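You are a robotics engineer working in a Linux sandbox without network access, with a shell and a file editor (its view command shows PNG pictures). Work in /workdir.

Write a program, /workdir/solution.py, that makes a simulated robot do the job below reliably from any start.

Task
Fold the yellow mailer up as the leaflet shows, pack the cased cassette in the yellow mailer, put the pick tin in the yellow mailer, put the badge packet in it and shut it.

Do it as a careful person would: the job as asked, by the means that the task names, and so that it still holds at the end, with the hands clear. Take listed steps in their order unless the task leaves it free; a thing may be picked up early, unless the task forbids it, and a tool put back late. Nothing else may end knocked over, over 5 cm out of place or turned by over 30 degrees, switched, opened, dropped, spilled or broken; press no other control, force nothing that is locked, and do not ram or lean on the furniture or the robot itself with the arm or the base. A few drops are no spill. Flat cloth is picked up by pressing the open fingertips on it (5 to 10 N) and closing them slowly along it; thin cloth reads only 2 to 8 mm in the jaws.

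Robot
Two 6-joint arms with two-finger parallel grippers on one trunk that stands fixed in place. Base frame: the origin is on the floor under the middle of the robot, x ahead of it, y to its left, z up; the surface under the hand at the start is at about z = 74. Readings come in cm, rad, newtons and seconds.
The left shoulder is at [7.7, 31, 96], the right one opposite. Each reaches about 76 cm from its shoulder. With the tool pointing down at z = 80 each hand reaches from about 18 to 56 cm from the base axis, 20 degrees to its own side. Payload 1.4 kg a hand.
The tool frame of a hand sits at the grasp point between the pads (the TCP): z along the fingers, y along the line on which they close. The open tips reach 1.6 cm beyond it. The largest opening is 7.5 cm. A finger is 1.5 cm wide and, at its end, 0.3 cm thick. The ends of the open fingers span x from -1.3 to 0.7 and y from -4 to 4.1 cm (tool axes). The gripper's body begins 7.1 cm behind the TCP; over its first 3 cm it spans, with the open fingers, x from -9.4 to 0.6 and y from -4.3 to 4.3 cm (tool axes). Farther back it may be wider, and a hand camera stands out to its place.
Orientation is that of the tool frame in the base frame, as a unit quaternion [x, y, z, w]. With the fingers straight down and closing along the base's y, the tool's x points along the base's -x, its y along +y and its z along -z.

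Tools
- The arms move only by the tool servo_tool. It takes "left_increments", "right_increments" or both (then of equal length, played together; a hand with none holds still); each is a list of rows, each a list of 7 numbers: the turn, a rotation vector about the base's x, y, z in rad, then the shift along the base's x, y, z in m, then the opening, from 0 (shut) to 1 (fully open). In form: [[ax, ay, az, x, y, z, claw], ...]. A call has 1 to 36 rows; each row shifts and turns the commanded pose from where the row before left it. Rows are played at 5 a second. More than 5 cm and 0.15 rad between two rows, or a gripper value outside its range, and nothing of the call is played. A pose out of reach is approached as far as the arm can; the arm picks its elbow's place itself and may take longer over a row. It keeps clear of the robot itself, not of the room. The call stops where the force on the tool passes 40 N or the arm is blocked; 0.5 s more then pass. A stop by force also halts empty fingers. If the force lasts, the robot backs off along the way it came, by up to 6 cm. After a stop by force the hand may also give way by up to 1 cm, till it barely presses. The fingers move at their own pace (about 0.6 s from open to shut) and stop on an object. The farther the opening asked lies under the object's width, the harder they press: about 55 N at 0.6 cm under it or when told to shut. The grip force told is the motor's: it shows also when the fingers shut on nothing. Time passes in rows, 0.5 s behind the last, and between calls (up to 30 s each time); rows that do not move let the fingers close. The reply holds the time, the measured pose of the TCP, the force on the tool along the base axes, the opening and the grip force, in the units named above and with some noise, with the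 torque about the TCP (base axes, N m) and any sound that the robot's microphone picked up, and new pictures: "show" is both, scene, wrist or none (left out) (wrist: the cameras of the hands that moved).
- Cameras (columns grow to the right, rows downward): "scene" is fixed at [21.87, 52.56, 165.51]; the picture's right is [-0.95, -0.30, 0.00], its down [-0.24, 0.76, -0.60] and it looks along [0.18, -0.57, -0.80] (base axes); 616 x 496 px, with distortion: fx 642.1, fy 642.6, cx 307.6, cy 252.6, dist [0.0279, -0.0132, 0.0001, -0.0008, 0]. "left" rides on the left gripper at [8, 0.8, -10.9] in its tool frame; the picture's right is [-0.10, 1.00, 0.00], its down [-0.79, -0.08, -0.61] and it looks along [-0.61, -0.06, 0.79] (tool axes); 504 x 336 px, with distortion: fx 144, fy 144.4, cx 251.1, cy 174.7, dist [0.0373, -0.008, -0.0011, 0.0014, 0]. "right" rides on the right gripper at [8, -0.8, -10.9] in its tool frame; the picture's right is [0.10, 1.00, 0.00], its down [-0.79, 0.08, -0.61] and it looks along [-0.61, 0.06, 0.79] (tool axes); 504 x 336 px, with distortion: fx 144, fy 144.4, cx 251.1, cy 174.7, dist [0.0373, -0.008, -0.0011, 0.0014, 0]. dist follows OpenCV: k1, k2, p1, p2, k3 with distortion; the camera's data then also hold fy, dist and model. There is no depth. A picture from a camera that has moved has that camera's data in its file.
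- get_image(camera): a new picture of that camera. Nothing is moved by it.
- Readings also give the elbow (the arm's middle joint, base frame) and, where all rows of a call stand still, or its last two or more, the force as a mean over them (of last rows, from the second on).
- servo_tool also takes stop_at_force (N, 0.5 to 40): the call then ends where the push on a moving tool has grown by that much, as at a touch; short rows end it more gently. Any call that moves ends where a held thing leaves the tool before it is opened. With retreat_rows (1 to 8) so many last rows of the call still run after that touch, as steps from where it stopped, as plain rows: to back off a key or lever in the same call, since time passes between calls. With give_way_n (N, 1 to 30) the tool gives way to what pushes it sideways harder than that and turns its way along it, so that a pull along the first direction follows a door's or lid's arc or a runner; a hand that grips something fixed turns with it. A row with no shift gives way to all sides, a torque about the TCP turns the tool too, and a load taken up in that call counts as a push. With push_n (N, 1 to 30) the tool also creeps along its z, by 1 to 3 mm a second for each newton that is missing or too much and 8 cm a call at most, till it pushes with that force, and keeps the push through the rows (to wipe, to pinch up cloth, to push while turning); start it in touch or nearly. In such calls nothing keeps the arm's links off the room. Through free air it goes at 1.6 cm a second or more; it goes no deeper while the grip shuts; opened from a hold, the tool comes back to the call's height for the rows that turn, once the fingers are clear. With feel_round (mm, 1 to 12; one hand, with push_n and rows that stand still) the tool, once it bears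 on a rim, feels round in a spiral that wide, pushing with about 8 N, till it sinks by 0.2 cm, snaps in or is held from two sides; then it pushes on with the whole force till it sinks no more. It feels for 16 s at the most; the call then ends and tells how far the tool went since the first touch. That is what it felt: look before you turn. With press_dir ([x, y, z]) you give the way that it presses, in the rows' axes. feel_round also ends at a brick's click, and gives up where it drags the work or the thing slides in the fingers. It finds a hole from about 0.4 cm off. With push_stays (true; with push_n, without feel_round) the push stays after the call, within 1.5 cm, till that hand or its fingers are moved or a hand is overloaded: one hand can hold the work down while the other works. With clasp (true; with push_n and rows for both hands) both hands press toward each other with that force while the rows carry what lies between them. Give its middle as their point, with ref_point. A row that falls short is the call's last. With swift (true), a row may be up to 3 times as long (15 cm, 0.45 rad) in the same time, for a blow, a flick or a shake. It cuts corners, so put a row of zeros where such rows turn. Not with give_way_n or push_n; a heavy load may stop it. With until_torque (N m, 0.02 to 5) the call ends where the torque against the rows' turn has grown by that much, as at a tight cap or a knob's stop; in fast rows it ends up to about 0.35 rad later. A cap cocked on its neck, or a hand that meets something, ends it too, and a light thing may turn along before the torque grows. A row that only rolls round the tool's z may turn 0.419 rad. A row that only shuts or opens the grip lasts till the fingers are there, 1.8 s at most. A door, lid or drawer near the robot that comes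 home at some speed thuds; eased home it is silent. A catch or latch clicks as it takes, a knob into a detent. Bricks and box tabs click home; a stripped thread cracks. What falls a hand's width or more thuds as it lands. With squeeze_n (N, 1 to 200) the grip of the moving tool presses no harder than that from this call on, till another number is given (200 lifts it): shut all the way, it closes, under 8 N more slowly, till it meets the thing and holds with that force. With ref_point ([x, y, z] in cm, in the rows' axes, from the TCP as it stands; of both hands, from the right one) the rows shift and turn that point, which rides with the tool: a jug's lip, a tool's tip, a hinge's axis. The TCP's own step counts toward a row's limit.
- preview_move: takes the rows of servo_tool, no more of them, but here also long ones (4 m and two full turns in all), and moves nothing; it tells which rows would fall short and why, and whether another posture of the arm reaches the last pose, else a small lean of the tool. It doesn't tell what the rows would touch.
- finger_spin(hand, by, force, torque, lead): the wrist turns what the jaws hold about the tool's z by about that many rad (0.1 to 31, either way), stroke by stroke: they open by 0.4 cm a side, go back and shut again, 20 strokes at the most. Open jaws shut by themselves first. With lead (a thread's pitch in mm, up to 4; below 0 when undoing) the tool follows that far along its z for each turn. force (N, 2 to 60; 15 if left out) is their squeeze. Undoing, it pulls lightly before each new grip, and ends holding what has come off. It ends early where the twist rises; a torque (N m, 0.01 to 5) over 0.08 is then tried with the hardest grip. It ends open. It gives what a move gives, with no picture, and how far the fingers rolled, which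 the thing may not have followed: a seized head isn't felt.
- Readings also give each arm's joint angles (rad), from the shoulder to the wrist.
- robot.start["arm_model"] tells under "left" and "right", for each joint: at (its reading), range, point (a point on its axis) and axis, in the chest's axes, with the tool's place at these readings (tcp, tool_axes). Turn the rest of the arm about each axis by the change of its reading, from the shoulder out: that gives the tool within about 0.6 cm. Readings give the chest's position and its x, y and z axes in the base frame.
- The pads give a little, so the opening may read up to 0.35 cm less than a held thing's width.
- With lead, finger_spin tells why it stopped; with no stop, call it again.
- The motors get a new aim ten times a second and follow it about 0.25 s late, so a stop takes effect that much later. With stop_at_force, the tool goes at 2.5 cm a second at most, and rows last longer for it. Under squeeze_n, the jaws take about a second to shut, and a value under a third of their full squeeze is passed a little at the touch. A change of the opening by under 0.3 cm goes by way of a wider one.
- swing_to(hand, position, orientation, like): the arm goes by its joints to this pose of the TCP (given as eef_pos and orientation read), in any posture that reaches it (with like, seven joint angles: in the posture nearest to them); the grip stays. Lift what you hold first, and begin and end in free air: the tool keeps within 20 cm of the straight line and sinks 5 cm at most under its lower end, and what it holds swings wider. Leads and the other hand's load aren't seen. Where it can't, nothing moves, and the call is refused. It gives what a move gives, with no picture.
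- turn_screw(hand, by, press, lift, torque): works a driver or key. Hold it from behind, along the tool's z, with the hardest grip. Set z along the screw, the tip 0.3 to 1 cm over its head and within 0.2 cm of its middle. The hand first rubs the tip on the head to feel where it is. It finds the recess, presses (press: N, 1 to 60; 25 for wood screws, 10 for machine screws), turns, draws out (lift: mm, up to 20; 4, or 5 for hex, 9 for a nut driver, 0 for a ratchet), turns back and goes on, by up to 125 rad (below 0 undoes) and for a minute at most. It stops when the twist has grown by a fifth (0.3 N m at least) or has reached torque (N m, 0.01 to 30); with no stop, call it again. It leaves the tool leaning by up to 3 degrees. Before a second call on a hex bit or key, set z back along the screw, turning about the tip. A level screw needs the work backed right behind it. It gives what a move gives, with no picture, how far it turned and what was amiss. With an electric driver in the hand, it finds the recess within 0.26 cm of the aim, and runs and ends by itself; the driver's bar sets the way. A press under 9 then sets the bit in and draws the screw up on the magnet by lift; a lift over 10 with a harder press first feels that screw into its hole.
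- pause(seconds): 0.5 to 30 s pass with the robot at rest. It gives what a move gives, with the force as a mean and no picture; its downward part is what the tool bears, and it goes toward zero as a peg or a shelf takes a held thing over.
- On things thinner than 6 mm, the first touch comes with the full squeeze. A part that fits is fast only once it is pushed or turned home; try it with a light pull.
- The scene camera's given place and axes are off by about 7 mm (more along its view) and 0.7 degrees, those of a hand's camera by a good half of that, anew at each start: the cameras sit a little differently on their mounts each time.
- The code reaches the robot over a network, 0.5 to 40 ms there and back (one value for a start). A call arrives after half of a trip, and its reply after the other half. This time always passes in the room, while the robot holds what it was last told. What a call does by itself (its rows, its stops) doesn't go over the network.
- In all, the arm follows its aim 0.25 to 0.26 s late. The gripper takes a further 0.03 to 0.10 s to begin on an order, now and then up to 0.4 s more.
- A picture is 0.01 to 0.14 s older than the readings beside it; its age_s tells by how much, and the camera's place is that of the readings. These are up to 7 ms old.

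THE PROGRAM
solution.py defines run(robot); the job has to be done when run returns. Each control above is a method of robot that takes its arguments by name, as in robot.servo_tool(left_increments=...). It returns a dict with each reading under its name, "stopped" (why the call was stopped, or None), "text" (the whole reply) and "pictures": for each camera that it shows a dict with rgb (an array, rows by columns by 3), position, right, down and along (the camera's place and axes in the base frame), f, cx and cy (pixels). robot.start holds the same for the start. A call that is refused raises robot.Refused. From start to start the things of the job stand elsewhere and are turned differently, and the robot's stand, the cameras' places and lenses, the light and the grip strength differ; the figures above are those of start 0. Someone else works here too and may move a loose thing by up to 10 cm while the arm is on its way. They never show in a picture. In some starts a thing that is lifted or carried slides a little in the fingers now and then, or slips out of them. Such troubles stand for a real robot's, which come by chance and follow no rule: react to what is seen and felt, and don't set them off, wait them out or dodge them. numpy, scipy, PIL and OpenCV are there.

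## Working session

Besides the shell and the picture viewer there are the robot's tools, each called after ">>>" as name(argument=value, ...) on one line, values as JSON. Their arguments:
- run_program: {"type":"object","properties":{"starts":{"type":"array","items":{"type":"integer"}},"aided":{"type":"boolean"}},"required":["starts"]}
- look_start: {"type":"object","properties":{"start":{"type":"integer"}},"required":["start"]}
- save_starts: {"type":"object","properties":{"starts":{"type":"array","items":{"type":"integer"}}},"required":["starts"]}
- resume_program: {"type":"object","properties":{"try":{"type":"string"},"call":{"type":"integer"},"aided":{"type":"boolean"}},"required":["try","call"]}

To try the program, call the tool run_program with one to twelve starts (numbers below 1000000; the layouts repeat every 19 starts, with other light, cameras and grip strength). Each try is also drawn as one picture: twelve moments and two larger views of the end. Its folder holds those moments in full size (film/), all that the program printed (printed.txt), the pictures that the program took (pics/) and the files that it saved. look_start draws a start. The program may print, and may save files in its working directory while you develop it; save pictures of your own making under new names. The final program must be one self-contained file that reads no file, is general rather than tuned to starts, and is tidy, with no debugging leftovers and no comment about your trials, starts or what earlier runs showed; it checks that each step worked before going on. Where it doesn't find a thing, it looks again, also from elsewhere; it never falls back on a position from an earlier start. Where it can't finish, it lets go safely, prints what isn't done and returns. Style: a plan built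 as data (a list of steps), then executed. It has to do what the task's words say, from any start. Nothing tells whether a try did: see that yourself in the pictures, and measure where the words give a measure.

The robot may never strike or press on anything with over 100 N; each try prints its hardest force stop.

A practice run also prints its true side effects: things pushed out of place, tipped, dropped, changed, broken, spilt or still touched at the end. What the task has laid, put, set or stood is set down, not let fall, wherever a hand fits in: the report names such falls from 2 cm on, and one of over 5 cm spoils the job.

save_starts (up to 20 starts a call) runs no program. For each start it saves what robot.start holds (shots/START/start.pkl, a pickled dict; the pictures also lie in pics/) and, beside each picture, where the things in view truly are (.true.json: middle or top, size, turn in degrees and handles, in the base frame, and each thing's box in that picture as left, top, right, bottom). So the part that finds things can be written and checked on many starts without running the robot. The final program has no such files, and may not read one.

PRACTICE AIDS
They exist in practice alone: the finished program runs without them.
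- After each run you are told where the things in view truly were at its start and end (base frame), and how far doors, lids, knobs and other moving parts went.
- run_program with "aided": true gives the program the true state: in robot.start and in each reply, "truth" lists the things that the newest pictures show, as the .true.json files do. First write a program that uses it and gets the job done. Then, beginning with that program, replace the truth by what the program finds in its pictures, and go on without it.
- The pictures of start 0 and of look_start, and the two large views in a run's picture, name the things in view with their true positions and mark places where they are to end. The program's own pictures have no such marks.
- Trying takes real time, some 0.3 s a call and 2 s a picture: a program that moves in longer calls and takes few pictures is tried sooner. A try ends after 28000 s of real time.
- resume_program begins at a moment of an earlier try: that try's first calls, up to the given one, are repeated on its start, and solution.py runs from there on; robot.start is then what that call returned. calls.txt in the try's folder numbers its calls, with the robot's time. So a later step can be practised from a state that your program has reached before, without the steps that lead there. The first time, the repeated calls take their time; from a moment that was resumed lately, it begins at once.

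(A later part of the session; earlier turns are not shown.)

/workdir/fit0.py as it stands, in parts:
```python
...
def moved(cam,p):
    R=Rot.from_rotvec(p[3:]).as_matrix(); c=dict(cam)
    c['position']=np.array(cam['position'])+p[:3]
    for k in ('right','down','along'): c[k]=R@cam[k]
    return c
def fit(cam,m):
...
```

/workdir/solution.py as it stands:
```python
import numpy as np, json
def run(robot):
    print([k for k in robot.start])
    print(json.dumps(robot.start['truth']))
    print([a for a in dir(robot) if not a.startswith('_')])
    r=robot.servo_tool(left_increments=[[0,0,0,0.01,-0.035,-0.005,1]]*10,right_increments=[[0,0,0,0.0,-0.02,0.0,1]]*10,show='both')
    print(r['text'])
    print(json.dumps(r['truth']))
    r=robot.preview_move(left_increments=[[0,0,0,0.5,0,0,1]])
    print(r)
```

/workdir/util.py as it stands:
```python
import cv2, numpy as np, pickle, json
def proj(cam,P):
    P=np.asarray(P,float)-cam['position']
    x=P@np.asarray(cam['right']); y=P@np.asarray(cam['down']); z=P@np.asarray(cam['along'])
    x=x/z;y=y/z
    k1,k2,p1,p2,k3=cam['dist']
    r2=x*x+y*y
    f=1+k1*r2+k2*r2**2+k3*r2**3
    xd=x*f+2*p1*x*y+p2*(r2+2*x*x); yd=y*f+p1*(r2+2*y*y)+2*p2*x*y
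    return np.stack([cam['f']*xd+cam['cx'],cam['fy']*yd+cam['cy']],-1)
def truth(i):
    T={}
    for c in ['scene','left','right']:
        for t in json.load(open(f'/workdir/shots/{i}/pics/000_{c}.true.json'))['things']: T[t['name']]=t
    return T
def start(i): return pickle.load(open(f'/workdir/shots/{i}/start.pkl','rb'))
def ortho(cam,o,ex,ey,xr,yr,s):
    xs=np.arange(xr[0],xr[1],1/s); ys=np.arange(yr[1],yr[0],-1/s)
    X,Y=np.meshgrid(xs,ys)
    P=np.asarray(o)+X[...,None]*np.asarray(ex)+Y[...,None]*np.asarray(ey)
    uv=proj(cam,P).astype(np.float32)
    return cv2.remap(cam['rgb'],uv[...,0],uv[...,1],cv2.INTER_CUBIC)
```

```bash
cd /workdir; mkdir -p dev; cat > dev/x0.py <<'E'
import numpy as np, pickle, time
from scipy.spatial.transform import Rotation as Rot
np.set_printoptions(precision=2,suppress=True,linewidth=200)
LOG=[]
def Rtool(yaw,pitch=0,roll=0):
    # yaw about base z; pitch>0 leans the fingers outward (along +x at yaw 0); roll leans them to +y
    return Rot.from_euler('z',yaw,degrees=True).as_matrix()@Rot.from_euler('y',-pitch,degrees=True).as_matrix()@Rot.from_euler('x',roll,degrees=True).as_matrix()@np.diag([-1,1,-1.])
def run(robot):
    r=robot.start
    cmd={h:(np.array(r[h+'_eef_pos']),Rot.from_quat(r[h+'_orientation']).as_matrix()) for h in ('left','right')}
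    def go(h,p,R,g=1,show='wrist'):
        p0,R0=cmd[h]; p=np.array(p,float); w=Rot.from_matrix(R@R0.T).as_rotvec()
        n=int(max(np.linalg.norm(p-p0)/3,np.linalg.norm(w)/0.12))+1
        rows=[list(w/n)+list((p-p0)/n/100)+[g]]*n+[[0,0,0,0,0,0,g]]*2
        t=time.time()
        r=robot.servo_tool(**{h+'_increments':rows},**({'show':show} if show else {}))
        cmd[h]=(p,R)
        e=Rot.from_matrix(Rot.from_quat(r[h+'_orientation']).as_matrix()@R.T).as_rotvec()
        print(h,p,np.array(r[h+'_eef_pos'])-p,np.degrees(e),r[h+'_force'],r['stopped'],n,round(time.time()-t,1))
        LOG.append((h,p,R,r))
        return r
    go('left',[25,35,98],Rtool(0),show=None)
    for k in range(4): go('right',[30,-15,92],Rtool(0),show=None)
    rng=np.random.default_rng(1)
    for h,s in (('right',-1),('left',1)):
        for k in range(22):
            p=[rng.uniform(24,42),s*rng.uniform(-2,20)-4,rng.uniform(81,90)]
            go(h,p,Rtool(-s*35+rng.uniform(-75,75),rng.uniform(-15,35),rng.uniform(-25,25)),g=[1,0,0.5][k%3])
        go(h,[25,s*35,98],Rtool(0),show=None)
    pickle.dump((robot.start,LOG),open('log.pkl','wb'))
E
cp dev/x0.py solution.py
```

```text
(no output)
```

>>> run_program(starts=[11], aided=true)

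```text
start 11: the program ran to its end; ended at 133 s after 51 calls; force stops 0; side effects: none; picture: runs/003_start11/film.png
truly, at the start (base frame, cm): yellow mailer middle [36.1, -6.6, 74.1], turned -104.0 degrees; cased cassette middle [48.9, -35.2, 77.4], turned -15.0 degrees; yellow mailer inside top [36.5, -6.6, 74.3], turned -104.0 degrees; pick tin middle [42.4, 25.5, 74.8], turned -108.0 degrees; badge packet middle [32.8, 20.9, 74.8], turned 57.0 degrees; yellow mailer left front ear middle [29.7, 7.0, 74.1], turned to -0.0 degrees (shut 90.0, open 0.0); yellow mailer left outer wall middle [39.1, 6.1, 74.1], turned to -0.0 degrees (shut 90.0, open 0.0); yellow mailer left wall top middle [40.1, 10.0, 74.1], turned to 0.0 degrees (shut 90.0, open 0.0); yellow mailer left inner wall middle [41.0, 13.8, 74.1], turned to 0.0 degrees (shut 90.0, open 0.0); yellow mailer front wall middle [26.8, -4.3, 74.1], turned to -0.0 degrees (shut 90.0, open 0.0); yellow mailer right front ear middle [24.2, -15.7, 74.1], turned to -0.0 degrees (shut 90.0, open 0.0); yellow mailer right outer wall middle [33.0, -19.2, 74.1], turned to -0.0 degrees (shut 90.0, open 0.0); yellow mailer right wall top middle [32.1, -23.1, 74.1], turned to 0.0 degrees (shut 90.0, open 0.0); yellow mailer left back ear middle [48.0, 2.6, 74.1], turned to 0.0 degrees (shut 90.0, open 0.0); yellow mailer right inner wall middle [31.2, -26.9, 74.1], turned to 0.0 degrees (shut 90.0, open 0.0); yellow mailer right back ear middle [42.5, -20.1, 74.1], turned to 0.0 degrees (shut 90.0, open 0.0)
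truly, at the end (base frame, cm): yellow mailer middle [36.1, -6.6, 74.1], turned -104.0 degrees; cased cassette middle [48.9, -35.2, 77.4], turned -15.0 degrees; yellow mailer inside top [36.5, -6.6, 74.3], turned -104.0 degrees; pick tin middle [42.4, 25.5, 74.8], turned -108.0 degrees; badge packet middle [32.8, 20.9, 74.8], turned 57.0 degrees; purple plug middle [33.4, 41.1, 74.6], turned 0.0 degrees; yellow mailer right inner wall middle [31.2, -26.9, 74.1], turned to 0.0 degrees (shut 90.0, open 0.0); yellow mailer right wall top middle [32.1, -23.1, 74.1], turned to 0.0 degrees (shut 90.0, open 0.0); yellow mailer right outer wall middle [33.0, -19.2, 74.1], turned to -0.0 degrees (shut 90.0, open 0.0); yellow mailer right front ear middle [24.2, -15.7, 74.1], turned to -0.0 degrees (shut 90.0, open 0.0); yellow mailer right back ear middle [42.5, -20.1, 74.1], turned to 0.0 degrees (shut 90.0, open 0.0); yellow mailer left inner wall middle [41.0, 13.8, 74.1], turned to 0.0 degrees (shut 90.0, open 0.0); yellow mailer left front ear middle [29.7, 7.0, 74.1], turned to -0.0 degrees (shut 90.0, open 0.0); yellow mailer left wall top middle [40.1, 10.0, 74.1], turned to 0.0 degrees (shut 90.0, open 0.0); modular synthesiser middle [43.3, 61.5, 77.1], turned -90.0 degrees; yellow mailer right lid wing middle [51.9, -21.6, 74.1], turned to 0.0 degrees (shut 90.0, open 0.0)
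truly, parts that move: yellow mailer left front ear turns from 90 (shut) to 0 (open) degrees: -0 at the start, -0 to -0 on the way, -0 at the end; yellow mailer left outer wall turns from 90 (shut) to 0 (open) degrees: -0 at the start, -0 to -0 on the way, -0 at the end; yellow mailer left wall top turns from 90 (shut) to 0 (open) degrees: 0 at the start, 0 to 0 on the way, 0 at the end; yellow mailer left inner wall turns from 90 (shut) to 0 (open) degrees: 0 at the start, 0 to 0 on the way, 0 at the end; yellow mailer front wall turns from 90 (shut) to 0 (open) degrees: -0 at the start, -0 to -0 on the way, -0 at the end; yellow mailer right front ear turns from 90 (shut) to 0 (open) degrees: -0 at the start, -0 to -0 on the way, -0 at the end; yellow mailer right outer wall turns from 90 (shut) to 0 (open) degrees: -0 at the start, -0 to -0 on the way, -0 at the end; yellow mailer right wall top turns from 90 (shut) to 0 (open) degrees: 0 at the start, 0 to 0 on the way, 0 at the end
9] [-0.21 -0.01 -0.37] [0.02 0.26 0.12] [2.1, 1.3, 0.8] None 9 3.4
right [ 34.56 -20.47  87.54] [ 0.1   0.19 -0.39] [-0.07 -0.64  0.12] [2.2, 1.5, 0.1] None 6 2.7
right [25.98 -6.47 83.55] [ 0.27 -0.3  -0.02] [-0.05 -0.51  0.07] [-1.4, -1.1, 0.1] None 6 3.1
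right [ 25. -35.  98.] [-0.2  -0.01 -0.01] [-0.23 -0.46 -0.11] [-0.3, 1.2, -0.9] None 11 3.3
left [41.49 11.04 88.12] [ 0.13 -0.    0.18] [-0.44 -0.16 -0.02] [-2.1, 1.6, 0.4] None 11 4.7
left [36.41  5.01 81.69] [0.13 0.   0.31] [ 0.08 -0.37  0.07] [-3.1, 1.4, 0.5] None 9 3.3
left [33.11 11.27 83.66] [-0.01 -0.17 -0.14] [-0.07  0.39 -0.49] [1.5, -1.1, -0.2] None 7 3.2
left [41.37  2.84 83.66] [-0.65  0.71  0.02] [-2.09 -1.53 -0.92] [-3.0, 2.9, 0.1] None 6 2.5
left [27.38  2.63 83.09] [-0.77  0.82 -0.5 ] [-1.9  -1.19 -1.76] [0.3, -0.8, -0.6] None 5 2.6
left [35.25  9.26 85.69] [-0.52  0.56 -0.17] [-1.48  1.53 -1.73] [2.1, -1.8, -0.3] None 12 4.3
left [27.62 15.74 87.82] [-0.18  0.64  0.05] [-2.37  0.66 -1.5 ] [1.4, -0.4, -0.7] None 5 2.5
left [30.87  5.08 81.15] [-0.35  0.43  0.29] [-2.62 -0.28 -2.11] [0.5, 1.0, 0.9] None 5 2.9
left [37.47  3.74 82.88] [-0.65  0.65  0.18] [-1.35 -3.45 -0.48] [0.1, 0.3, 0.0] None 12 3.4
left [41.98 -0.23 88.64] [-0.63  0.72 -0.22] [-2.04 -0.51 -1.95] [2.2, -1.0, -0.8] None 9 3.4
left [30.53 10.74 81.24] [-0.61  0.89  0.05] [-2.69  0.35 -1.17] [0.0, -1.3, 0.7] None 6 2.9
left [26.3  -1.1  86.06] [-0.65  1.12  0.12] [-2.27  0.78 -2.2 ] [0.7, -0.7, -0.4] None 5 2.7
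left [39.5  10.11 86.42] [-0.52  0.84 -0.05] [-2.28  0.78 -1.5 ] [-1.4, -0.1, -0.8] None 6 2.7
left [25.35 15.18 85.86] [-0.41  0.58  0.01] [-2.09 -1.99 -1.76] [1.0, -0.3, -0.2] None 12 4.3
left [24.61 -1.89 87.07] [-0.41  0.48 -0.1 ] [-3.19 -0.34 -1.02] [-1.1, 0.7, -0.4] None 6 2.5
left [26.78  5.23 82.3 ] [-0.7   0.71 -0.11] [-2.05 -1.71 -0.4 ] [4.0, -3.9, -0.9] None 7 3.4
left [24.83 -2.15 82.73] [-0.55  0.59  0.01] [-3.05 -0.05 -1.71] [0.3, 1.7, -0.3] None 8 3.1
left [41.17 11.52 87.04] [-0.69  0.69 -0.29] [-0.67 -2.11 -1.41] [1.7, 0.2, 0.9] None 9 2.7
left [26.13  1.93 81.84] [-0.29  0.69  0.07] [-3.03 -1.23 -0.29] [-1.5, 1.0, -0.2] None 8 1.7
left [29.19 -3.85 87.67] [-0.54  0.73 -0.07] [-2.28 -1.   -1.17] [1.2, -0.2, -0.9] None 4 1.7
left [31.73  9.07 82.41] [-0.52  0.48  0.1 ] [-3.33  0.54  0.15] [-0.9, 1.1, 1.6] None 8 3.0
left [27.9   3.12 85.17] [-0.57  0.71 -0.09] [-1.57 -2.34 -0.4 ] [0.8, -0.8, -0.2] None 12 3.5
left [25. 35. 98.] [-0.4   0.54 -0.02] [-2.63 -1.83 -0.8 ] [-0.3, -1.0, -0.1] None 12 3.3
```

```bash
cd /workdir; ls runs/*/ | tail -12; head -30 runs/003*/printed.txt
```

```text
pics
printed.txt
solution.py

runs/003_start11/:
calls.txt
film
film.png
log.pkl
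pics
printed.txt
solution.py
left [25. 35. 98.] [-0.13  0.01  0.14] [0.11 0.   0.11] [2.5, -0.3, 1.0] None 9 3.0
right [ 30. -15.  92.] [-0.06 -0.04  0.13] [ 0.11 -0.11  0.23] [0.6, -1.0, 0.5] None 3 1.5
right [ 30. -15.  92.] [-0.07 -0.04  0.12] [ 0.11 -0.11  0.23] [0.6, 0.6, 0.7] None 1 1.2
right [ 30. -15.  92.] [-0.07 -0.04  0.12] [ 0.11 -0.11  0.23] [1.3, -0.1, 0.5] None 1 1.6
right [ 30. -15.  92.] [-0.07 -0.04  0.12] [ 0.11 -0.11  0.23] [1.5, 0.4, 0.4] None 1 1.2
right [ 33.21 -22.91  82.3 ] [-0.03  0.08  0.03] [-0.18 -0.16  0.14] [0.9, 0.8, -0.5] None 15 5.5
right [ 38.9  -11.    85.95] [-0.06 -0.12 -0.1 ] [ 0.25 -0.19  0.27] [-0.5, -1.6, -1.0] None 21 6.2
right [ 29.94 -19.35  83.73] [0.2  0.09 0.11] [ 0.19 -1.01  0.01] [0.5, 0.5, 1.7] None 11 3.4
right [27.66 -7.77 87.75] [ 0.01 -0.04  0.03] [-0.34 -0.09 -0.08] [1.1, 0.1, 0.4] None 7 3.2
right [ 41.31 -17.95  85.87] [-0.28 -0.15 -0.08] [-0.05 -0.62  0.03] [-2.2, 0.7, 0.2] None 6 3.4
right [33.29 -4.55 86.61] [-0.18 -0.1  -0.53] [ 0.07  0.5  -0.41] [-1.5, -0.7, -1.3] None 12 4.7
right [ 24.71 -13.63  85.13] [-0.03  0.1  -0.1 ] [-0.03 -0.32  0.11] [2.2, 0.3, -1.0] None 16 5.2
right [34.67 -7.72 88.56] [-0.13 -0.03  0.02] [ 0.01 -0.25 -0.4 ] [-1.8, -1.2, -1.6] None 10 3.6
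right [ 26.66 -20.03  87.15] [ 0.26  0.07 -0.21] [ 0.22  0.17 -0.09] [1.1, 1.3, -0.8] None 7 3.3
right [27.44 -3.79 88.7 ] [ 0.35 -0.12 -0.33] [-0.15  0.14 -0.14] [1.0, 1.0, 0.1] None 6 2.8
right [28.93 -2.16 86.81] [-0.09 -0.08  0.03] [ 0.27 -0.   -0.06] [-0.4, -1.3, 1.0] None 4 2.1
right [ 27.87 -16.07  88.25] [ 0.32  0.23 -0.03] [ 0.5  -0.06 -0.1 ] [-0.7, 1.0, -0.1] None 8 3.1
right [ 40.1  -11.3   86.31] [-0.06 -0.08  0.09] [-0.08 -0.09  0.39] [0.2, 0.3, 0.2] None 21 6.2
right [ 38.88 -21.48  86.94] [ 0.17 -0.08  0.02] [ 0.13 -0.59  0.03] [0.6, 0.8, 0.7] None 6 3.0
right [38.96 -3.38 88.43] [ 0.04 -0.15  0.11] [-0.13 -0.46  0.2 ] [-1.0, -2.4, -0.6] None 7 3.2
right [36.44 -5.93 84.57] [-0.13 -0.17 -0.36] [-0.65 -0.11  0.4 ] [2.1, 1.5, -0.1] None 4 2.4
right [ 25.91 -15.93  84.42] [-0.02 -0.14 -0.1 ] [-0.17 -0.15 -0.33] [1.2, 1.2, -0.7] None 16 5.0
right [ 39.61 -15.91  88.29] [-0.47  0.23  0.03] [ 0.38 -0.33  0.34] [-2.3, -0.8, -0.5] None 9 3.7
right [41.93 -7.35 83.31] [-0.27  0.08  0.27] [-0.4  -0.39  0.18] [0.4, 1.2, 0.4] None 8 3.2
right [36.56 -4.83 84.39] [-0.21 -0.01 -0.37] [0.02 0.26 0.12] [2.1, 1.3, 0.8] None 9 3.4
right [ 34.56 -20.47  87.54] [ 0.1   0.19 -0.39] [-0.07 -0.64  0.12] [2.2, 1.5, 0.1] None 6 2.7
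right [25.98 -6.47 83.55] [ 0.27 -0.3  -0.02] [-0.05 -0.51  0.07] [-1.4, -1.1, 0.1] None 6 3.1
right [ 25. -35.  98.] [-0.2  -0.01 -0.01] [-0.23 -0.46 -0.11] [-0.3, 1.2, -0.9] None 11 3.3
left [41.49 11.04 88.12] [ 0.13 -0.    0.18] [-0.44 -0.16 -0.02] [-2.1, 1.6, 0.4] None 11 4.7
left [36.41  5.01 81.69] [0.13 0.   0.31] [ 0.08 -0.37  0.07] [-3.1, 1.4, 0.5] None 9 3.3
```

```bash
cd /workdir; cat > cal0.py <<'E'
from fit0 import *
from scipy.optimize import least_squares
S,LOG=pickle.load(open('runs/003_start11/log.pkl','rb'))
m=[t for t in S['truth'] if t['name']=='yellow mailer'][0]
IDX=[0,1,3,4,5,6]
def fk(M,q):
    T=np.eye(4)
    for j,i in enumerate(IDX):
        a=np.array(M['axis'][i]);a/=np.linalg.norm(a);p=np.array(M['point'][i])
        R=Rot.from_rotvec(a*(q[j]-M['at'][i])).as_matrix(); E=np.eye(4);E[:3,:3]=R;E[:3,3]=p-R@p
        T=T@E
    F=np.eye(4);F[:3,:3]=Rot.from_matrix(np.array(M['tool_axes']).T).as_matrix();F[:3,3]=M['tcp']
    T=T@F;T[2,3]+=96
    return T
D={'left':[],'right':[]}
for h,p,R,r in LOG:
    q=np.array(r[h+'_joint angles'])[IDX]; T=fk(S['arm_model'][h],q)
    Tr=np.eye(4);Tr[:3,:3]=Rot.from_quat(r[h+'_orientation']).as_matrix();Tr[:3,3]=r[h+'_eef_pos']
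    if h not in r['pictures']: continue
    cam=r['pictures'][h]; f=fit(cam,m)
    C=np.eye(4);C[:3,:3]=np.array([cam['right'],cam['down'],cam['along']]).T;C[:3,3]=cam['position']
    X=np.linalg.inv(Tr)@C
    print(h,q,'fk',(T-Tr)[:3,3],np.degrees(Rot.from_matrix(T[:3,:3]@Tr[:3,:3].T).as_rotvec()),X[:3,3],f and (f[0][:3],np.degrees(f[0][3:]),int(f[1]),round(float(f[2]),2)))
    if f and f[2]<0.35 and f[1]>120:
        c=moved(cam,f[0]);Ct=np.eye(4);Ct[:3,:3]=np.array([c['right'],c['down'],c['along']]).T;Ct[:3,3]=c['position']
        D[h].append((q,Tr,C,Ct,R,p))
pickle.dump((S['arm_model'],D),open('cal.pkl','wb'))
E
python3 cal0.py | sed 's/array//g' | cut -c1-220
```

```text
right [ 0.41  0.2   2.28  0.6   1.58 -1.37] fk [-0.   -0.05  0.  ] [-0.02  0.02  0.06] [  8.1   -0.74 -10.76] (([0.14, 0.3 , 0.95]), ([ 0.57, -2.02,  1.29]), 207, 0.28)
right [0.57 0.39 1.84 0.72 1.92 1.16] fk [-0.02  0.01 -0.01] [-0.07  0.05  0.04] [  8.03  -0.86 -10.76] (([-1.24,  0.24,  0.19]), ([-0.11, -1.63,  0.96]), 203, 0.17)
right [ 0.48  0.4   1.96  0.9   1.66 -0.01] fk [0.01 0.02 0.03] [ 0.04 -0.07 -0.03] [  8.04  -0.87 -10.76] (([-0.57, -0.06,  0.26]), ([ 0.84, -2.2 ,  1.27]), 195, 0.13)
right [0.58 0.06 2.24 0.48 1.3  0.56] fk [0.03 0.01 0.01] [ 0.09 -0.02 -0.09] [  8.06  -0.94 -10.8 ] (([-0.82, -0.45, -0.09]), ([ 0.37, -2.97,  1.13]), 251, 0.17)
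right [0.13 0.67 1.49 1.04 1.15 0.11] fk [-0.02 -0.03 -0.04] [-0.07  0.05  0.  ] [  8.    -0.94 -10.8 ] (([-0.96, -0.53,  0.12]), ([ 0.3 , -3.16,  1.17]), 219, 0.22)
right [ 0.63  0.61  1.52  1.06  1.11 -0.76] fk [0.01 0.02 0.04] [ 0.03 -0.05  0.03] [  8.14  -0.85 -10.82] (([ 0.36, -0.53, -0.06]), ([ 1.64, -2.53,  0.9 ]), 126, 0.13)
right [ 0.67 -0.24  2.61  0.37  1.73  1.12] fk [-0.02 -0.02 -0.03] [ 0.01  0.07 -0.09] [  8.01  -0.91 -10.81] (([-1.11,  0.16,  0.08]), ([-0.05, -2.1 ,  1.14]), 259, 0.14)
right [ 0.56  0.4   1.72  0.84  1.34 -0.07] fk [ 0.01 -0.01 -0.03] [-0.01 -0.1  -0.  ] [  8.09  -0.87 -10.78] (([-0.49, -0.43,  0.11]), ([ 0.51, -2.71,  1.18]), 232, 0.15)
right [ 0.51  0.3   1.99  1.11  1.46 -0.85] fk [-0.03 -0.   -0.02] [-0.04 -0.01  0.12] [  8.1   -0.84 -10.75] (([0.11, 0.23, 0.37]), ([ 1.3 , -2.19,  1.08]), 210, 0.16)
right [ 0.8   0.11  2.13  0.51  1.25 -0.68] fk [ 0.   -0.02 -0.01] [ 0.03  0.04 -0.13] [  8.19  -0.78 -10.82] (([ 0.41, -0.6 ,  0.54]), ([ 0.96, -2.35,  1.46]), 155, 0.16)
right [ 0.94  0.15  2.16  0.33  1.65 -0.21] fk [-0.04 -0.01 -0.01] [ 0.02 -0.    0.03] [  8.2   -0.78 -10.84] (([-0.07, -0.57,  0.47]), ([ 0.32, -1.96,  1.57]), 178, 0.09)
right [ 0.79  0.15  2.09  0.95  1.69 -1.04] fk [-0.03 -0.05 -0.01] [-0.07  0.05  0.05] [  8.06  -0.75 -10.74] (([0.03, 0.66, 0.68]), ([ 0.91, -1.39,  1.3 ]), 218, 0.21)
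right [0.45 0.23 2.11 0.33 1.67 0.99] fk [0.02 0.04 0.03] [ 0.04 -0.05  0.  ] [  8.04  -0.91 -10.79] (([-1.37,  0.14,  0.06]), ([-0.65, -2.4 ,  1.17]), 199, 0.14)
right [0.39 0.25 2.01 0.61 1.97 0.44] fk [-0.02  0.03 -0.  ] [0.09 0.04 0.07] [  8.06  -0.85 -10.78] (([-1.2 ,  0.11,  0.26]), ([-0.19, -1.79,  1.17]), 190, 0.15)
right [0.65 0.85 1.   1.38 1.73 0.93] fk [-0.01 -0.02  0.02] [-0.06  0.1   0.02] [  7.99  -0.85 -10.76] (([-1.09, -0.12,  0.14]), ([ 0.7 , -2.02,  1.13]), 230, 0.25)
right [0.56 0.66 1.51 1.05 1.57 1.24] fk [ 0.06 -0.01 -0.02] [-0.02 -0.05 -0.04] [  7.96  -0.84 -10.75] (([-1.29,  0.06,  0.3 ]), ([ 0.58, -2.18,  1.4 ]), 205, 0.25)
right [ 0.63 -0.09  2.47  0.46  1.46 -0.54] fk [0.04 0.01 0.01] [ 0.1  -0.   -0.04] [  8.17  -0.83 -10.8 ] (([-0.09, -0.07,  0.53]), ([ 0.52, -2.35,  1.16]), 242, 0.15)
right [0.52 0.43 1.69 0.89 1.89 0.32] fk [0.02 0.02 0.04] [-0.06 -0.14  0.04] [  8.1   -0.8  -10.75] (([-1.06, -0.15,  0.28]), ([ 0.3 , -1.81,  1.46]), 195, 0.17)
right [0.42 0.63 1.61 0.74 1.41 0.94] fk [ 0.02 -0.01  0.03] [ 0.03 -0.12 -0.02] [  8.    -0.92 -10.81] (([-1.24, -0.22,  0.18]), ([ 0.16, -2.6 ,  1.44]), 149, 0.17)
right [0.71 0.47 1.8  0.58 1.7  0.3 ] fk [ 0.03 -0.02  0.03] [-0.05 -0.1  -0.12] [  8.1   -0.85 -10.78] (([-0.67, -0.35,  0.15]), ([ 0.14, -2.  ,  1.18]), 225, 0.2)
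right [0.38 0.25 1.98 0.79 1.71 0.12] fk [ 0.02 -0.02 -0.05] [ 0.06  0.08 -0.  ] [  8.06  -0.86 -10.74] (([-0.93, -0.08,  0.34]), ([ 0.23, -2.14,  1.41]), 243, 0.14)
right [0.75 0.36 2.   0.73 1.53 0.62] fk [-0.04 -0.03 -0.04] [-0.11  0.02  0.05] [  8.04  -0.89 -10.77] (([-0.64, -0.29,  0.09]), ([ 0.68, -2.05,  1.27]), 193, 0.14)
left [0.6  0.71 1.27 1.19 2.01 0.72] fk [-0.02  0.01 -0.04] [ 0.02 -0.02 -0.07] [  8.1    0.81 -10.9 ] (([-0.5 , -0.89, -0.08]), ([-1.35, -2.29,  0.25]), 157, 0.16)
left [ 0.56  0.86  1.29  1.09  1.26 -0.08] fk [ 0.01  0.03 -0.02] [ 0.04  0.   -0.05] [  8.02   0.81 -10.9 ] (([-0.5 , -0.58, -0.1 ]), ([-1.15, -2.72, -0.34]), 212, 0.2)
left [0.46 0.24 2.19 0.39 1.4  0.54] fk [ 0.01 -0.02  0.02] [-0.09  0.01  0.1 ] [  8.08   0.8  -10.92] (([-0.33, -0.43,  0.3 ]), ([-0.89, -2.4 , -0.46]), 237, 0.11)
left [0.58 1.16 0.65 1.54 1.57 0.84] fk [-0.06 -0.02 -0.01] [0.07 0.09 0.03] [  8.06   0.81 -10.9 ] (([-0.16, -0.69,  0.25]), ([-2.28, -4.08,  0.14]), 187, 0.19)
left [0.9  0.73 1.5  1.23 1.8  1.21] fk [ 0.04 -0.01  0.03] [-0.05 -0.11 -0.02] [  8.07   0.81 -10.88] (([-0.28, -0.6 , -0.34]), ([-2.14, -1.79, -0.03]), 156, 0.23)
left [ 0.79  0.37  1.93  0.63  1.87 -0.36] fk [-0.04  0.04 -0.02] [ 0.24  0.16 -0.05] [  8.04   0.78 -10.94] (([-0.9 , -0.82,  0.06]), ([-1.5 , -2.  , -0.34]), 188, 0.14)
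left [ 0.47 -0.04  2.27  0.7   1.29 -0.52] fk [-0.   -0.02  0.01] [-0.04  0.02  0.09] [  8.04   0.73 -10.91] (([-0.38, -0.48,  0.34]), ([-1.12, -2.65, -0.29]), 209, 0.11)
left [ 0.68  0.2   2.44 -0.12  1.37  0.03] fk [ 0.01  0.05 -0.02] [ 0.15  0.07 -0.01] [  8.06   0.78 -10.95] (([-0.38, -0.51,  0.34]), ([-1.25, -2.25, -0.  ]), 236, 0.13)
left [0.49 0.65 1.63 0.8  1.28 0.95] fk [ 0.06 -0.04  0.05] [-0.08 -0.12  0.06] [  8.06   0.81 -10.92] (([-0.47, -0.31,  0.17]), ([-0.96, -2.43, -0.37]), 194, 0.12)
left [0.75 0.56 1.5  0.68 1.82 0.37] fk [ 0.06  0.03 -0.03] [0.06 0.04 0.21] [  8.05   0.75 -10.91] (([-0.67, -0.58, -0.03]), ([-1.48, -2.11, -0.2 ]), 197, 0.13)
left [ 0.64  0.39  2.05  0.62  1.5  -0.13] fk [-0.01  0.02 -0.02] [0.02 0.02 0.09] [  8.04   0.75 -10.91] (([-0.45, -0.7 ,  0.1 ]), ([-1.19, -2.32, -0.24]), 195, 0.14)
left [1.02 0.2  2.11 0.38 1.67 0.09] fk [ 0.03 -0.02  0.05] [-0.11 -0.02 -0.01] [  8.04   0.79 -10.91] (([-0.68, -0.58, -0.05]), ([-1.84, -1.68, -0.18]), 243, 0.13)
left [ 0.39  0.47  1.72  0.81  1.08 -0.81] fk [ 0.   -0.04  0.03] [-0.05 -0.12 -0.07] [  8.07   0.74 -10.91] (([-0.39, -0.43,  0.53]), ([-0.78, -2.78, -0.04]), 267, 0.14)
left [ 0.66 -0.02  2.33  0.7   1.77  0.74] fk [-0.01  0.   -0.  ] [-0.05 -0.01 -0.02] [  8.09   0.81 -10.93] (([-0.3 , -0.73,  0.16]), ([-1.48, -2.1 ,  0.03]), 236, 0.13)
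left [1.08 0.83 1.15 1.44 1.8  0.64] fk [ 0.   -0.    0.06] [-0.   -0.07  0.04] [  8.08   0.77 -10.89] (([-0.67, -0.8 , -0.67]), ([-2.1 , -1.63,  0.22]), 160, 0.12)
left [0.65 0.3  2.2  0.42 1.29 0.62] fk [ 0.01 -0.03 -0.01] [-0.02 -0.03 -0.04] [  8.07   0.84 -10.89] (([-0.28, -0.48,  0.07]), ([-1.04, -2.2 , -0.37]), 101, 0.08)
left [1.15 0.68 1.55 0.99 1.95 0.65] fk [-0.03 -0.03 -0.02] [ 0.02  0.04 -0.15] [  8.07   0.79 -10.92] (([-0.6 , -0.86, -0.46]), ([-2.05, -1.23,  0.14]), 210, 0.11)
left [ 0.41  0.13  2.32 -0.02  1.56  0.56] fk [-0.01 -0.03  0.03] [ 0.04 -0.07 -0.09] [  8.08   0.81 -10.94] (([-0.61, -0.47,  0.49]), ([-0.65, -2.55, -0.42]), 188, 0.1)
left [0.78 0.47 1.94 0.63 1.35 0.44] fk [-0.    0.02  0.03] [0.03 0.02 0.03] [  8.05   0.77 -10.9 ] (([-0.26, -0.41, -0.09]), ([-1.52, -2.08, -0.27]), 127, 0.15)
left [0.83 0.29 1.99 0.37 1.36 0.58] fk [-0.05  0.   -0.05] [ 0.04  0.09 -0.12] [  8.05   0.81 -10.93] (([-0.5 , -0.34,  0.08]), ([-1.39, -2.1 , -0.24]), 228, 0.13)
left [ 0.57  0.81  1.44  1.23  1.26 -0.36] fk [ 0.   -0.02  0.02] [ 0.02 -0.08 -0.11] [  8.06   0.75 -10.88] (([-0.41, -0.65, -0.22]), ([-1.27, -2.84, -0.18]), 184, 0.2)
left [0.68 0.12 2.34 0.25 1.39 1.1 ] fk [-0.02  0.02 -0.02] [ 0.08 -0.01  0.03] [  8.05   0.81 -10.9 ] (([-0.41, -0.23,  0.41]), ([-1.23, -2.06, -0.22]), 236, 0.14)
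```

```bash
cd /workdir; cat > cal1.py <<'E'
import numpy as np,pickle
from scipy.spatial.transform import Rotation as Rot
from scipy.optimize import least_squares
np.set_printoptions(precision=2,suppress=True,linewidth=200)
AM,D=pickle.load(open('cal.pkl','rb'))
IDX=[0,1,3,4,5,6]
def chain(M,q):
    T=np.eye(4);T[2,3]=96;out=[]
    for j,i in enumerate(IDX):
        a=np.array(M['axis'][i]);a/=np.linalg.norm(a);p=np.array(M['point'][i])
        R=Rot.from_rotvec(a*(q[j]-M['at'][i])).as_matrix(); E=np.eye(4);E[:3,:3]=R;E[:3,3]=p-R@p
        T=T@E; out.append((T[:3,:3]@p+T[:3,3],T[:3,:3]@a))
    F=np.eye(4);F[:3,:3]=Rot.from_matrix(np.array(M['tool_axes']).T).as_matrix();F[:3,3]=M['tcp']
    return T@F,out
def grav(M,q):
    T,o=chain(M,q)
    ms=[(1,1.4,(o[1][0]+o[2][0])/2),(2,1.0,(o[2][0]+o[3][0])/2),(3,.45,o[4][0]),(4,.4,o[5][0]),(5,.7,(T@[-4.,0,-9,1])[:3])]
    return np.array([sum(np.cross((c-o[j][0])/100,[0,0,-9.8*m])@o[j][1] for k,m,c in ms if k>=j) for j in range(6)])
def se(p):
    T=np.eye(4);T[:3,:3]=Rot.from_rotvec(np.radians(p[3:])).as_matrix();T[:3,3]=p[:3];return T
for h in D:
    M=AM[h];d=D[h]; G=[grav(M,x[0]) for x in d]
    X0=se(np.zeros(6)); X0=np.mean([np.linalg.inv(x[1])@x[2] for x in d],0)
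    print(np.std(G,0),np.mean(G,0))
    for name,use in [('off',[0]),('off+cam',[0,1]),('off+cam+base',[0,1,2]),('off+cam+sag',[0,1,3]),('off+cam+sag+base',[0,1,2,3]),('off+cam+sag+lash',[0,1,3,4]),('off+cam+gain',[0,1,5]),('all',[0,1,2,3,4,5])]:
      for repcam in (0,1):
        sig=np.array([[2]*6,[.3,.3,.3,.4,.4,.4],[.5,.5,.5,.7,.7,.7],[1]*6,[.5]*6,[1]*6])
        def res(p,pr=True):
            P=np.zeros((6,6));P[use]=p.reshape(-1,6);out=[]
            for x,g in zip(d,G):
                q=x[0]; dq=np.radians(P[0]+P[3]*g+P[4]*np.tanh(g/0.05)+P[5]*(q-np.array([.6,.4,2,.7,1.57,0])))
                T=chain(M,q+dq)[0]@np.linalg.inv(chain(M,q)[0])@x[1]
                B=np.eye(4);B[:3,3]=[35,0,80]
                C=B@se(P[2])@np.linalg.inv(B)@T@(np.linalg.inv(x[1])@x[2] if repcam else X0)@se(P[1])
                tcp=np.linalg.inv(X0)[:,3]
                out.append(np.r_[(C@tcp-x[3]@tcp)[:3]/0.08,np.degrees(Rot.from_matrix(C[:3,:3]@x[3][:3,:3].T).as_rotvec())/0.2])
            if not pr: return np.array(out)*[.08,.08,.08,.2,.2,.2]
            return np.r_[np.ravel(out),(P/sig)[use].ravel()]
        s=least_squares(res,np.zeros(6*len(use)),loss='soft_l1')
        r=res(s.x,False)
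        print(h,name,repcam,'rms',np.sqrt((r**2).mean(0)),round(s.cost,1))
        if name in('off+cam+sag','all') and repcam==1: print(s.x.reshape(-1,6))
E
python3 cal1.py
```

```text
[0.   2.13 0.39 0.5  0.16 0.01] [ 0.    8.48  4.88  0.39  0.03 -0.  ]
left off 0 rms [0.23 0.2  0.32 0.47 0.44 0.28] 177.2
left off 1 rms [0.22 0.19 0.32 0.46 0.45 0.3 ] 173.7
left off+cam 0 rms [0.18 0.14 0.25 0.37 0.44 0.24] 125.7
left off+cam 1 rms [0.17 0.13 0.24 0.36 0.45 0.24] 120.2
left off+cam+base 0 rms [0.13 0.1  0.15 0.28 0.39 0.17] 74.0
left off+cam+base 1 rms [0.13 0.1  0.15 0.28 0.4  0.17] 73.3
left off+cam+sag 0 rms [0.16 0.13 0.23 0.39 0.48 0.24] 117.0
left off+cam+sag 1 rms [0.15 0.12 0.23 0.38 0.48 0.25] 112.2
[[ 0.71 -2.22  1.44 -3.28 -0.08  0.53]
 [-0.33  0.27 -0.17 -0.05  0.3   0.38]
 [-0.    0.08  0.12  0.31  0.75  0.35]]
left off+cam+sag+base 0 rms [0.12 0.09 0.14 0.24 0.37 0.17] 65.1
left off+cam+sag+base 1 rms [0.13 0.09 0.14 0.25 0.38 0.17] 64.8
left off+cam+sag+lash 0 rms [0.14 0.13 0.23 0.42 0.45 0.17] 110.5
left off+cam+sag+lash 1 rms [0.14 0.12 0.22 0.4  0.45 0.18] 106.1
left off+cam+gain 0 rms [0.15 0.1  0.23 0.37 0.48 0.22] 112.2
left off+cam+gain 1 rms [0.14 0.1  0.23 0.36 0.48 0.23] 108.4
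left all 0 rms [0.09 0.08 0.13 0.17 0.26 0.19] 51.6
left all 1 rms [0.1  0.08 0.13 0.18 0.27 0.19] 51.5
[[ 0.37 -0.73 -0.64 -2.1  -0.57  0.08]
 [-0.15  0.47 -0.26  0.04  0.06  0.1 ]
 [-0.54  0.15  0.09  0.21 -1.04  0.19]
 [-0.    0.13  0.12 -0.77  0.08 -0.03]
 [-0.   -0.04 -0.04  0.24  0.02 -0.17]
 [-0.71 -1.11 -0.41 -1.15 -0.34 -0.03]]
[0.   1.96 0.36 0.35 0.14 0.01] [ 0.    7.58  4.95  0.4   0.01 -0.  ]
right off 0 rms [0.43 0.36 0.29 0.4  0.3  0.25] 244.8
right off 1 rms [0.46 0.34 0.3  0.41 0.29 0.26] 252.6
right off+cam 0 rms [0.17 0.28 0.13 0.37 0.28 0.2 ] 133.6
right off+cam 1 rms [0.18 0.28 0.14 0.38 0.29 0.22] 140.2
right off+cam+base 0 rms [0.09 0.21 0.1  0.11 0.16 0.14] 65.8
right off+cam+base 1 rms [0.09 0.21 0.1  0.11 0.15 0.14] 65.5
right off+cam+sag 0 rms [0.15 0.26 0.1  0.45 0.32 0.21] 125.4
right off+cam+sag 1 rms [0.15 0.26 0.1  0.47 0.33 0.22] 131.4
[[ 0.82 -1.92  1.21 -2.27  0.41 -0.68]
 [-0.2   0.06 -0.82 -0.47 -0.2  -0.1 ]
 [ 0.    0.1   0.1   0.06  0.81  0.13]]
right off+cam+sag+base 0 rms [0.08 0.18 0.09 0.13 0.18 0.15] 59.1
right off+cam+sag+base 1 rms [0.07 0.18 0.09 0.14 0.17 0.15] 58.2
right off+cam+sag+lash 0 rms [0.14 0.26 0.1  0.45 0.32 0.2 ] 124.3
right off+cam+sag+lash 1 rms [0.15 0.27 0.1  0.47 0.32 0.22] 130.5
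right off+cam+gain 0 rms [0.15 0.21 0.11 0.39 0.31 0.21] 116.3
right off+cam+gain 1 rms [0.16 0.22 0.12 0.41 0.32 0.23] 123.6
right all 0 rms [0.05 0.14 0.1  0.11 0.12 0.19] 48.1
right all 1 rms [0.05 0.13 0.1  0.11 0.11 0.2 ] 47.2
[[-0.05  0.05 -0.71 -1.15 -0.32 -1.86]
 [-0.27  0.18 -0.88 -0.31  0.04  0.06]
 [-0.39  0.12 -0.14 -0.35 -1.03 -0.56]
 [ 0.    0.02  0.12 -0.31  0.11  0.01]
 [-0.    0.   -0.04  0.02  0.03  0.04]
 [-0.83 -0.28 -0.65 -0.98 -0.1  -0.  ]]
```

```bash
cd /workdir; cat > dev/a_kin.py <<'E'
import cv2
import numpy as np
from scipy.spatial.transform import Rotation

# Lengths are in cm. Angles are in degrees, except for joint angles and rotation vectors.
TABLE = 74.0
SIDES = {"right": 1, "left": -1}
X, Y, Z = np.eye(3)


# ---------------------------------------------------------------- geometry

def unit(v):
    v = np.asarray(v, float)
    return v / np.linalg.norm(v)


def spin(vector):
    return cv2.Rodrigues(np.asarray(vector, float))[0]


def spin_vector(matrix):
    return Rotation.from_matrix(matrix).as_rotvec()


def turn(axis, degrees):
    return spin(np.asarray(axis, float) * np.radians(degrees))


def frame(position=(0, 0, 0), rotation=None):
    pose = np.eye(4)
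    pose[:3, 3] = position
    if rotation is not None:
        pose[:3, :3] = rotation
    return pose


def about(point, axis, degrees):
    rotation = turn(axis, degrees)
    return frame(point - rotation @ point, rotation)


def nudge(six):
    return frame(six[:3], spin(six[3:]))


def invert(pose):
    return frame(-pose[:3, :3].T @ pose[:3, 3], pose[:3, :3].T)


def carry(pose, points):
    return np.asarray(points, float) @ pose[:3, :3].T + pose[:3, 3]


def blend(a, b, share):
    twist = spin_vector(b[:3, :3] @ a[:3, :3].T)
    return frame(a[:3, 3] + share * (b[:3, 3] - a[:3, 3]), spin(share * twist) @ a[:3, :3])


def gap(a, b):
    """Shift and rotation vector that lead from pose a to pose b."""
    return np.r_[b[:3, 3] - a[:3, 3], spin_vector(b[:3, :3] @ a[:3, :3].T)]


def wrap(degrees, period=360):
    return (degrees + period / 2) % period - period / 2


def heading(degrees):
    return np.array([np.cos(np.radians(degrees)), np.sin(np.radians(degrees)), 0.0])


def attitude(yaw, lean=0.0, toward=0.0):
    """Tool axes: fingers down, the hand's back toward yaw, then the fingers leant toward a heading."""
    return turn(heading(toward - 90), lean) @ turn(Z, yaw) @ np.diag([-1.0, 1.0, -1.0])


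# ---------------------------------------------------------------- arm model

class Kinematics:
    """An arm's chain, with small unknown errors at every link and at the camera's mount."""

    JOINTS = [0, 1, 3, 4, 5, 6]
    WRIST = np.array([-4.4, 0.0, -16.7])
    LINK_MASS = (0.0, 1.4, 1.0, 0.45, 0.4, 0.7)
    SPREAD = np.r_[
        [0.4] * 3, np.radians([0.7] * 3),                                   # the arm's foot
        np.tile(np.r_[[0.08] * 3, np.radians([0.2] * 3)], 6),               # links
        np.radians([1.0, 1.0, 1.0, 2.0, 2.0, 2.0]),                         # joint zeros
        np.radians([0.0001, 0.1, 0.15, 0.5, 0.5, 0.5]),                     # sag per N m
        np.radians([0.7] * 6),                                              # joint scale
        [0.35] * 3, np.radians([0.4] * 3)]                                  # camera mount

    def __init__(self, model, chest):
        self.zero = np.array(model["at"])[self.JOINTS]
        self.limits = np.array(model["range"])[self.JOINTS]
        self.points = np.array(model["point"])[self.JOINTS] + chest
        self.axes = np.array([unit(model["axis"][j]) for j in self.JOINTS])
        tool = Rotation.from_matrix(np.array(model["tool_axes"]).T).as_matrix()
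        self.tool = frame(model["tcp"] + chest, tool)
        self.error = np.zeros(len(self.SPREAD))
        self.foot = self.points[0]
        self.sense = np.sign(self.axes[0, 2])
        self.middle = np.array([0.5, 0.4, 1.9, 0.7, np.pi / 2, 0.0])

    def links(self, q):
        """Nominal joint points, joint axes, link rotations and the tool's pose."""
        pose, points, axes, rotations = np.eye(4), [], [], []
        for point, axis, angle in zip(self.points, self.axes, np.degrees(q - self.zero)):
            pose = pose @ about(point, axis, angle)
            points.append(carry(pose, point))
            axes.append(pose[:3, :3] @ axis)
            rotations.append(pose[:3, :3])
        return np.array(points), np.array(axes), rotations, pose @ self.tool

    def nominal(self, q):
        return self.links(q)[3]

    def sensitivity(self, q):
        """The nominal tool pose, and how each error parameter shifts and turns it."""
        points, axes, rotations, tool = self.links(q)
        tcp = tool[:3, 3]
        centres = np.array([points[0], points[1:3].mean(0), points[2:4].mean(0), points[4], points[5],
                            carry(tool, [-4, 0, -9])])
        weights = np.outer(self.LINK_MASS, -0.098 * Z)
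        load = np.array([np.cross(centres[j:] - points[j], weights[j:]).sum(0) @ axes[j] for j in range(6)])
        columns = []
        for point, rotation in zip([self.foot, *points], [np.eye(3), *rotations]):
            columns += [np.r_[rotation, np.zeros((3, 3))], np.r_[np.cross(rotation.T, tcp - point).T, rotation]]
        joints = np.r_[np.cross(axes, tcp - points).T, axes.T]
        return tool, np.hstack(columns + [joints, joints * load, joints * (q - self.middle), np.zeros((6, 6))])

    def actual(self, q):
        tool, slope = self.sensitivity(q)
        offset = slope @ self.error
        return frame(tool[:3, 3] + offset[:3], spin(offset[3:]) @ tool[:3, :3])

    def solve(self, pose):
        """Joint angles for a nominal pose, and the room left to the nearest joint limit (rad)."""
        wrist = carry(pose, self.WRIST) - self.points[0]
        azimuth = np.arctan2(wrist[1], wrist[0])
        local = spin(-azimuth * Z) @ pose[:3, :3]
        pitch = np.arctan2(-local[2, 2], local[0, 2])
        sway = np.arcsin(np.clip(local[1, 2], -1, 1))
        bent = spin(pitch * Y) @ spin(sway * Z) @ spin(np.pi / 2 * Y) @ spin(np.pi * Z * 0)
        twist = bent.T @ local
        roll = np.arctan2(twist[1, 0], twist[0, 0])
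        out = np.hypot(*wrist[:2]) - 2.0 - 7.3 * np.cos(pitch)
        up = wrist[2] + self.points[0, 2] - self.points[1, 2] + 7.3 * np.sin(pitch)
        upper, fore, crook = 26.4, 25.22, 0.2402
        cosine = (out ** 2 + up ** 2 - upper ** 2 - fore ** 2) / (2 * upper * fore)
        bend = np.arccos(np.clip(cosine, -1, 1))
        shoulder = np.arctan2(out, up) - np.arctan2(fore * np.sin(bend), upper + fore * np.cos(bend))
        elbow = bend + crook
        q = np.array([self.sense * azimuth, shoulder, elbow, pitch - shoulder - elbow + np.pi / 2,
                      np.pi / 2 - self.sense * sway, self.sense * roll])
        room = min((q - self.limits[:, 0]).min(), (self.limits[:, 1] - q).min(), 2 * (0.96 - cosine))
        return q, room

    def command_for(self, pose):
        """The pose to command so that the tool truly gets to this one."""
        command = pose
        for _ in range(2):
            offset = self.sensitivity(self.solve(command)[0])[1] @ self.error
            command = frame(pose[:3, 3] - offset[:3], spin(-offset[3:]) @ pose[:3, :3])
        return command

E
cat > t1.py <<'E'
exec(open('dev/a_kin.py').read())
import pickle
np.set_printoptions(precision=3,suppress=True,linewidth=200)
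S,LOG=pickle.load(open('runs/003_start11/log.pkl','rb'))
for h,p,R,r in LOG[::5]:
    K=Kinematics(S['arm_model'][h],np.array([0,0,96.]))
    q=np.array(r[h+'_joint angles'])[K.JOINTS]
    print(h,q,K.solve(K.nominal(q))[0]-q)
import timeit
print(timeit.timeit(lambda:K.command_for(K.nominal(q)),number=100)/100)
E
python3 t1.py
```

```text
left [-0.209 -0.129  1.941  1.33   1.573 -0.208] [ 0.     0.     0.001 -0.001  0.     0.   ]
right [ 0.415  0.195  2.281  0.597  1.578 -1.374] [-0.     0.001  0.001 -0.002 -0.    -0.   ]
right [ 0.628  0.614  1.518  1.056  1.115 -0.761] [-0.001  0.     0.001 -0.001 -0.    -0.001]
right [ 0.944  0.155  2.161  0.325  1.646 -0.215] [ 0.     0.001  0.    -0.001 -0.     0.   ]
right [0.56  0.658 1.511 1.052 1.574 1.236] [ 0.     0.001  0.    -0.001 -0.     0.   ]
right [0.382 0.25  1.976 0.792 1.705 0.122] [ 0.     0.001  0.001 -0.001 -0.     0.   ]
left [0.457 0.243 2.189 0.389 1.403 0.541] [-0.     0.001 -0.    -0.001 -0.    -0.   ]
left [ 0.682  0.201  2.443 -0.124  1.367  0.033] [-0.     0.002 -0.001 -0.001 -0.    -0.   ]
left [ 0.391  0.471  1.721  0.806  1.077 -0.812] [-0.001  0.001  0.    -0.001 -0.    -0.001]
left [ 0.414  0.126  2.318 -0.024  1.564  0.56 ] [ 0.     0.001 -0.001 -0.001  0.     0.   ]
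left [-0.272 -0.154  1.963  1.312  1.517 -0.286] [ 0.     0.     0.001 -0.001  0.     0.   ]
0.003315558920000967
```

```bash
cd /workdir; sed -i 's/ @ spin(np.pi \* Z \* 0)//' dev/a_kin.py; cat > dev/b_move.py <<'E'

# ---------------------------------------------------------------- moving

class Hands:
    """Both arms: their commanded poses, their readings, and moves given as true poses."""

    def __init__(self, robot):
        self.robot = robot
        self.reading = robot.start
        chest = np.array(robot.start["chest position"])
        self.arm = {side: Kinematics(robot.start["arm_model"][side], chest) for side in SIDES}
        self.command = {side: self.read_pose(side) for side in SIDES}
        self.aim = dict(self.command)
        self.opening = {side: 1.0 for side in SIDES}

    def read_pose(self, side):
        rotation = Rotation.from_quat(self.reading[side + "_orientation"]).as_matrix()
        return frame(self.reading[side + "_eef_pos"], rotation)

    def joints(self, side):
        return np.array(self.reading[side + "_joint angles"])[Kinematics.JOINTS]

    def pose(self, side):
        return self.arm[side].actual(self.joints(side))

    def force(self, side):
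        return np.array(self.reading[side + "_force"])

    def width(self, side):
        return self.reading[side + "_gripper_width"]

    def play(self, commands, openings, **options):
        """Sends command poses, one a row; returns why the arms stopped early, or None."""
        count = len(next(iter(commands.values())))
        for first in range(0, count, 36):
            rows = {}
            for side, poses in commands.items():
                rows[side + "_increments"] = []
                for pose, opening in zip(poses[first:first + 36], openings[side][first:first + 36]):
                    step = gap(self.command[side], pose)
                    rows[side + "_increments"].append([*map(float, np.r_[step[3:], step[:3] / 100, opening])])
                    self.command[side], self.opening[side] = pose, opening
            self.reading = self.robot.servo_tool(**rows, **options)
            if self.reading["stopped"]:
                for side in commands:
                    self.command[side], self.aim[side] = self.read_pose(side), self.pose(side)
                return self.reading["stopped"]
        return None

    def move(self, paths, step=4.0, opening=None, rest=0, **options):
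        """Moves hands together along straight legs through their lists of true poses."""
        legs = max(len(path) for path in paths.values())
        commands = {side: [] for side in paths}
        for leg in range(legs):
            goals = {side: path[min(leg, len(path) - 1)] for side, path in paths.items()}
            spans = [gap(self.aim[side], goals[side]) for side in paths]
            count = max(max(np.linalg.norm(s[:3]) / step, np.linalg.norm(s[3:]) / 0.13) for s in spans)
            count = max(1, int(np.ceil(count - 0.05)))
            for side in paths:
                start = commands[side][-1] if commands[side] else self.command[side]
                end = self.arm[side].command_for(goals[side])
                commands[side] += [blend(start, end, (k + 1) / count) for k in range(count)]
                self.aim[side] = goals[side]
        commands = {side: poses + poses[-1:] * rest for side, poses in commands.items()}
        wanted = {**self.opening, **(opening or {})}
        return self.play(commands, {side: [wanted[side]] * len(commands[side]) for side in paths}, **options)

E
cat > dev/x_common.py <<'E'
import pickle, time
np.set_printoptions(precision=2,suppress=True,linewidth=200)
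_src=open('/workdir/fit0.py').read() if False else None
def thing(r,name):
    for t in r.get('truth',[]):
        if t['name']==name: return t
def angles(r):
    return {t['name'][14:]:round(t['now']) for t in r.get('truth',[]) if 'now' in t and abs(t['now'])>0.6}
def mailer_true(r):
    m=thing(r,'yellow mailer')
    return m and frame([m['centre'][0],m['centre'][1],TABLE],turn(Z,m['yaw']))
E
cat > dev/x1.py <<'E'
def run(robot):
    H=Hands(robot); M=mailer_true(robot.start); LOG=[]
    c=M[:3,3]
    rng=np.random.default_rng(2)
    def park(h): 
        H.move({h:[frame(H.aim[h][:3,3]+[0,0,8],H.aim[h][:3,:3]),frame([28,-SIDES[h]*35,97],attitude(0))]})
    H.move({'left':[frame([28,35,97],attitude(0))]})
    for h,s in SIDES.items():
        k=0
        while k<20:
            p=c+[rng.uniform(-8,10),-s*rng.uniform(-5,18),rng.uniform(9,16)]
            T=frame(p,attitude(s*35+rng.uniform(-95,95),rng.uniform(0,50),s*50+rng.uniform(-70,70)))
            K=H.arm[h]
            if min(K.solve(blend(H.aim[h],T,u))[1] for u in np.linspace(0,1,10)[1:])<0.08: continue
            if carry(T,[8,0,-10.9])[0]<18 or carry(T,[-9,0,-8])[2]<82: continue
            k+=1; q0=K.solve(blend(H.aim[h],T,0.93))[0]
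            st=H.move({h:[T]},rest=1,show='wrist')
            LOG.append((h,H.command[h],q0,H.reading))
            if st: print(h,st)
        park(h)
    pickle.dump((robot.start,LOG),open('log.pkl','wb'))
E
cat dev/a_kin.py dev/b_move.py dev/x_common.py dev/x1.py > solution.py
```

```text
(no output)
```

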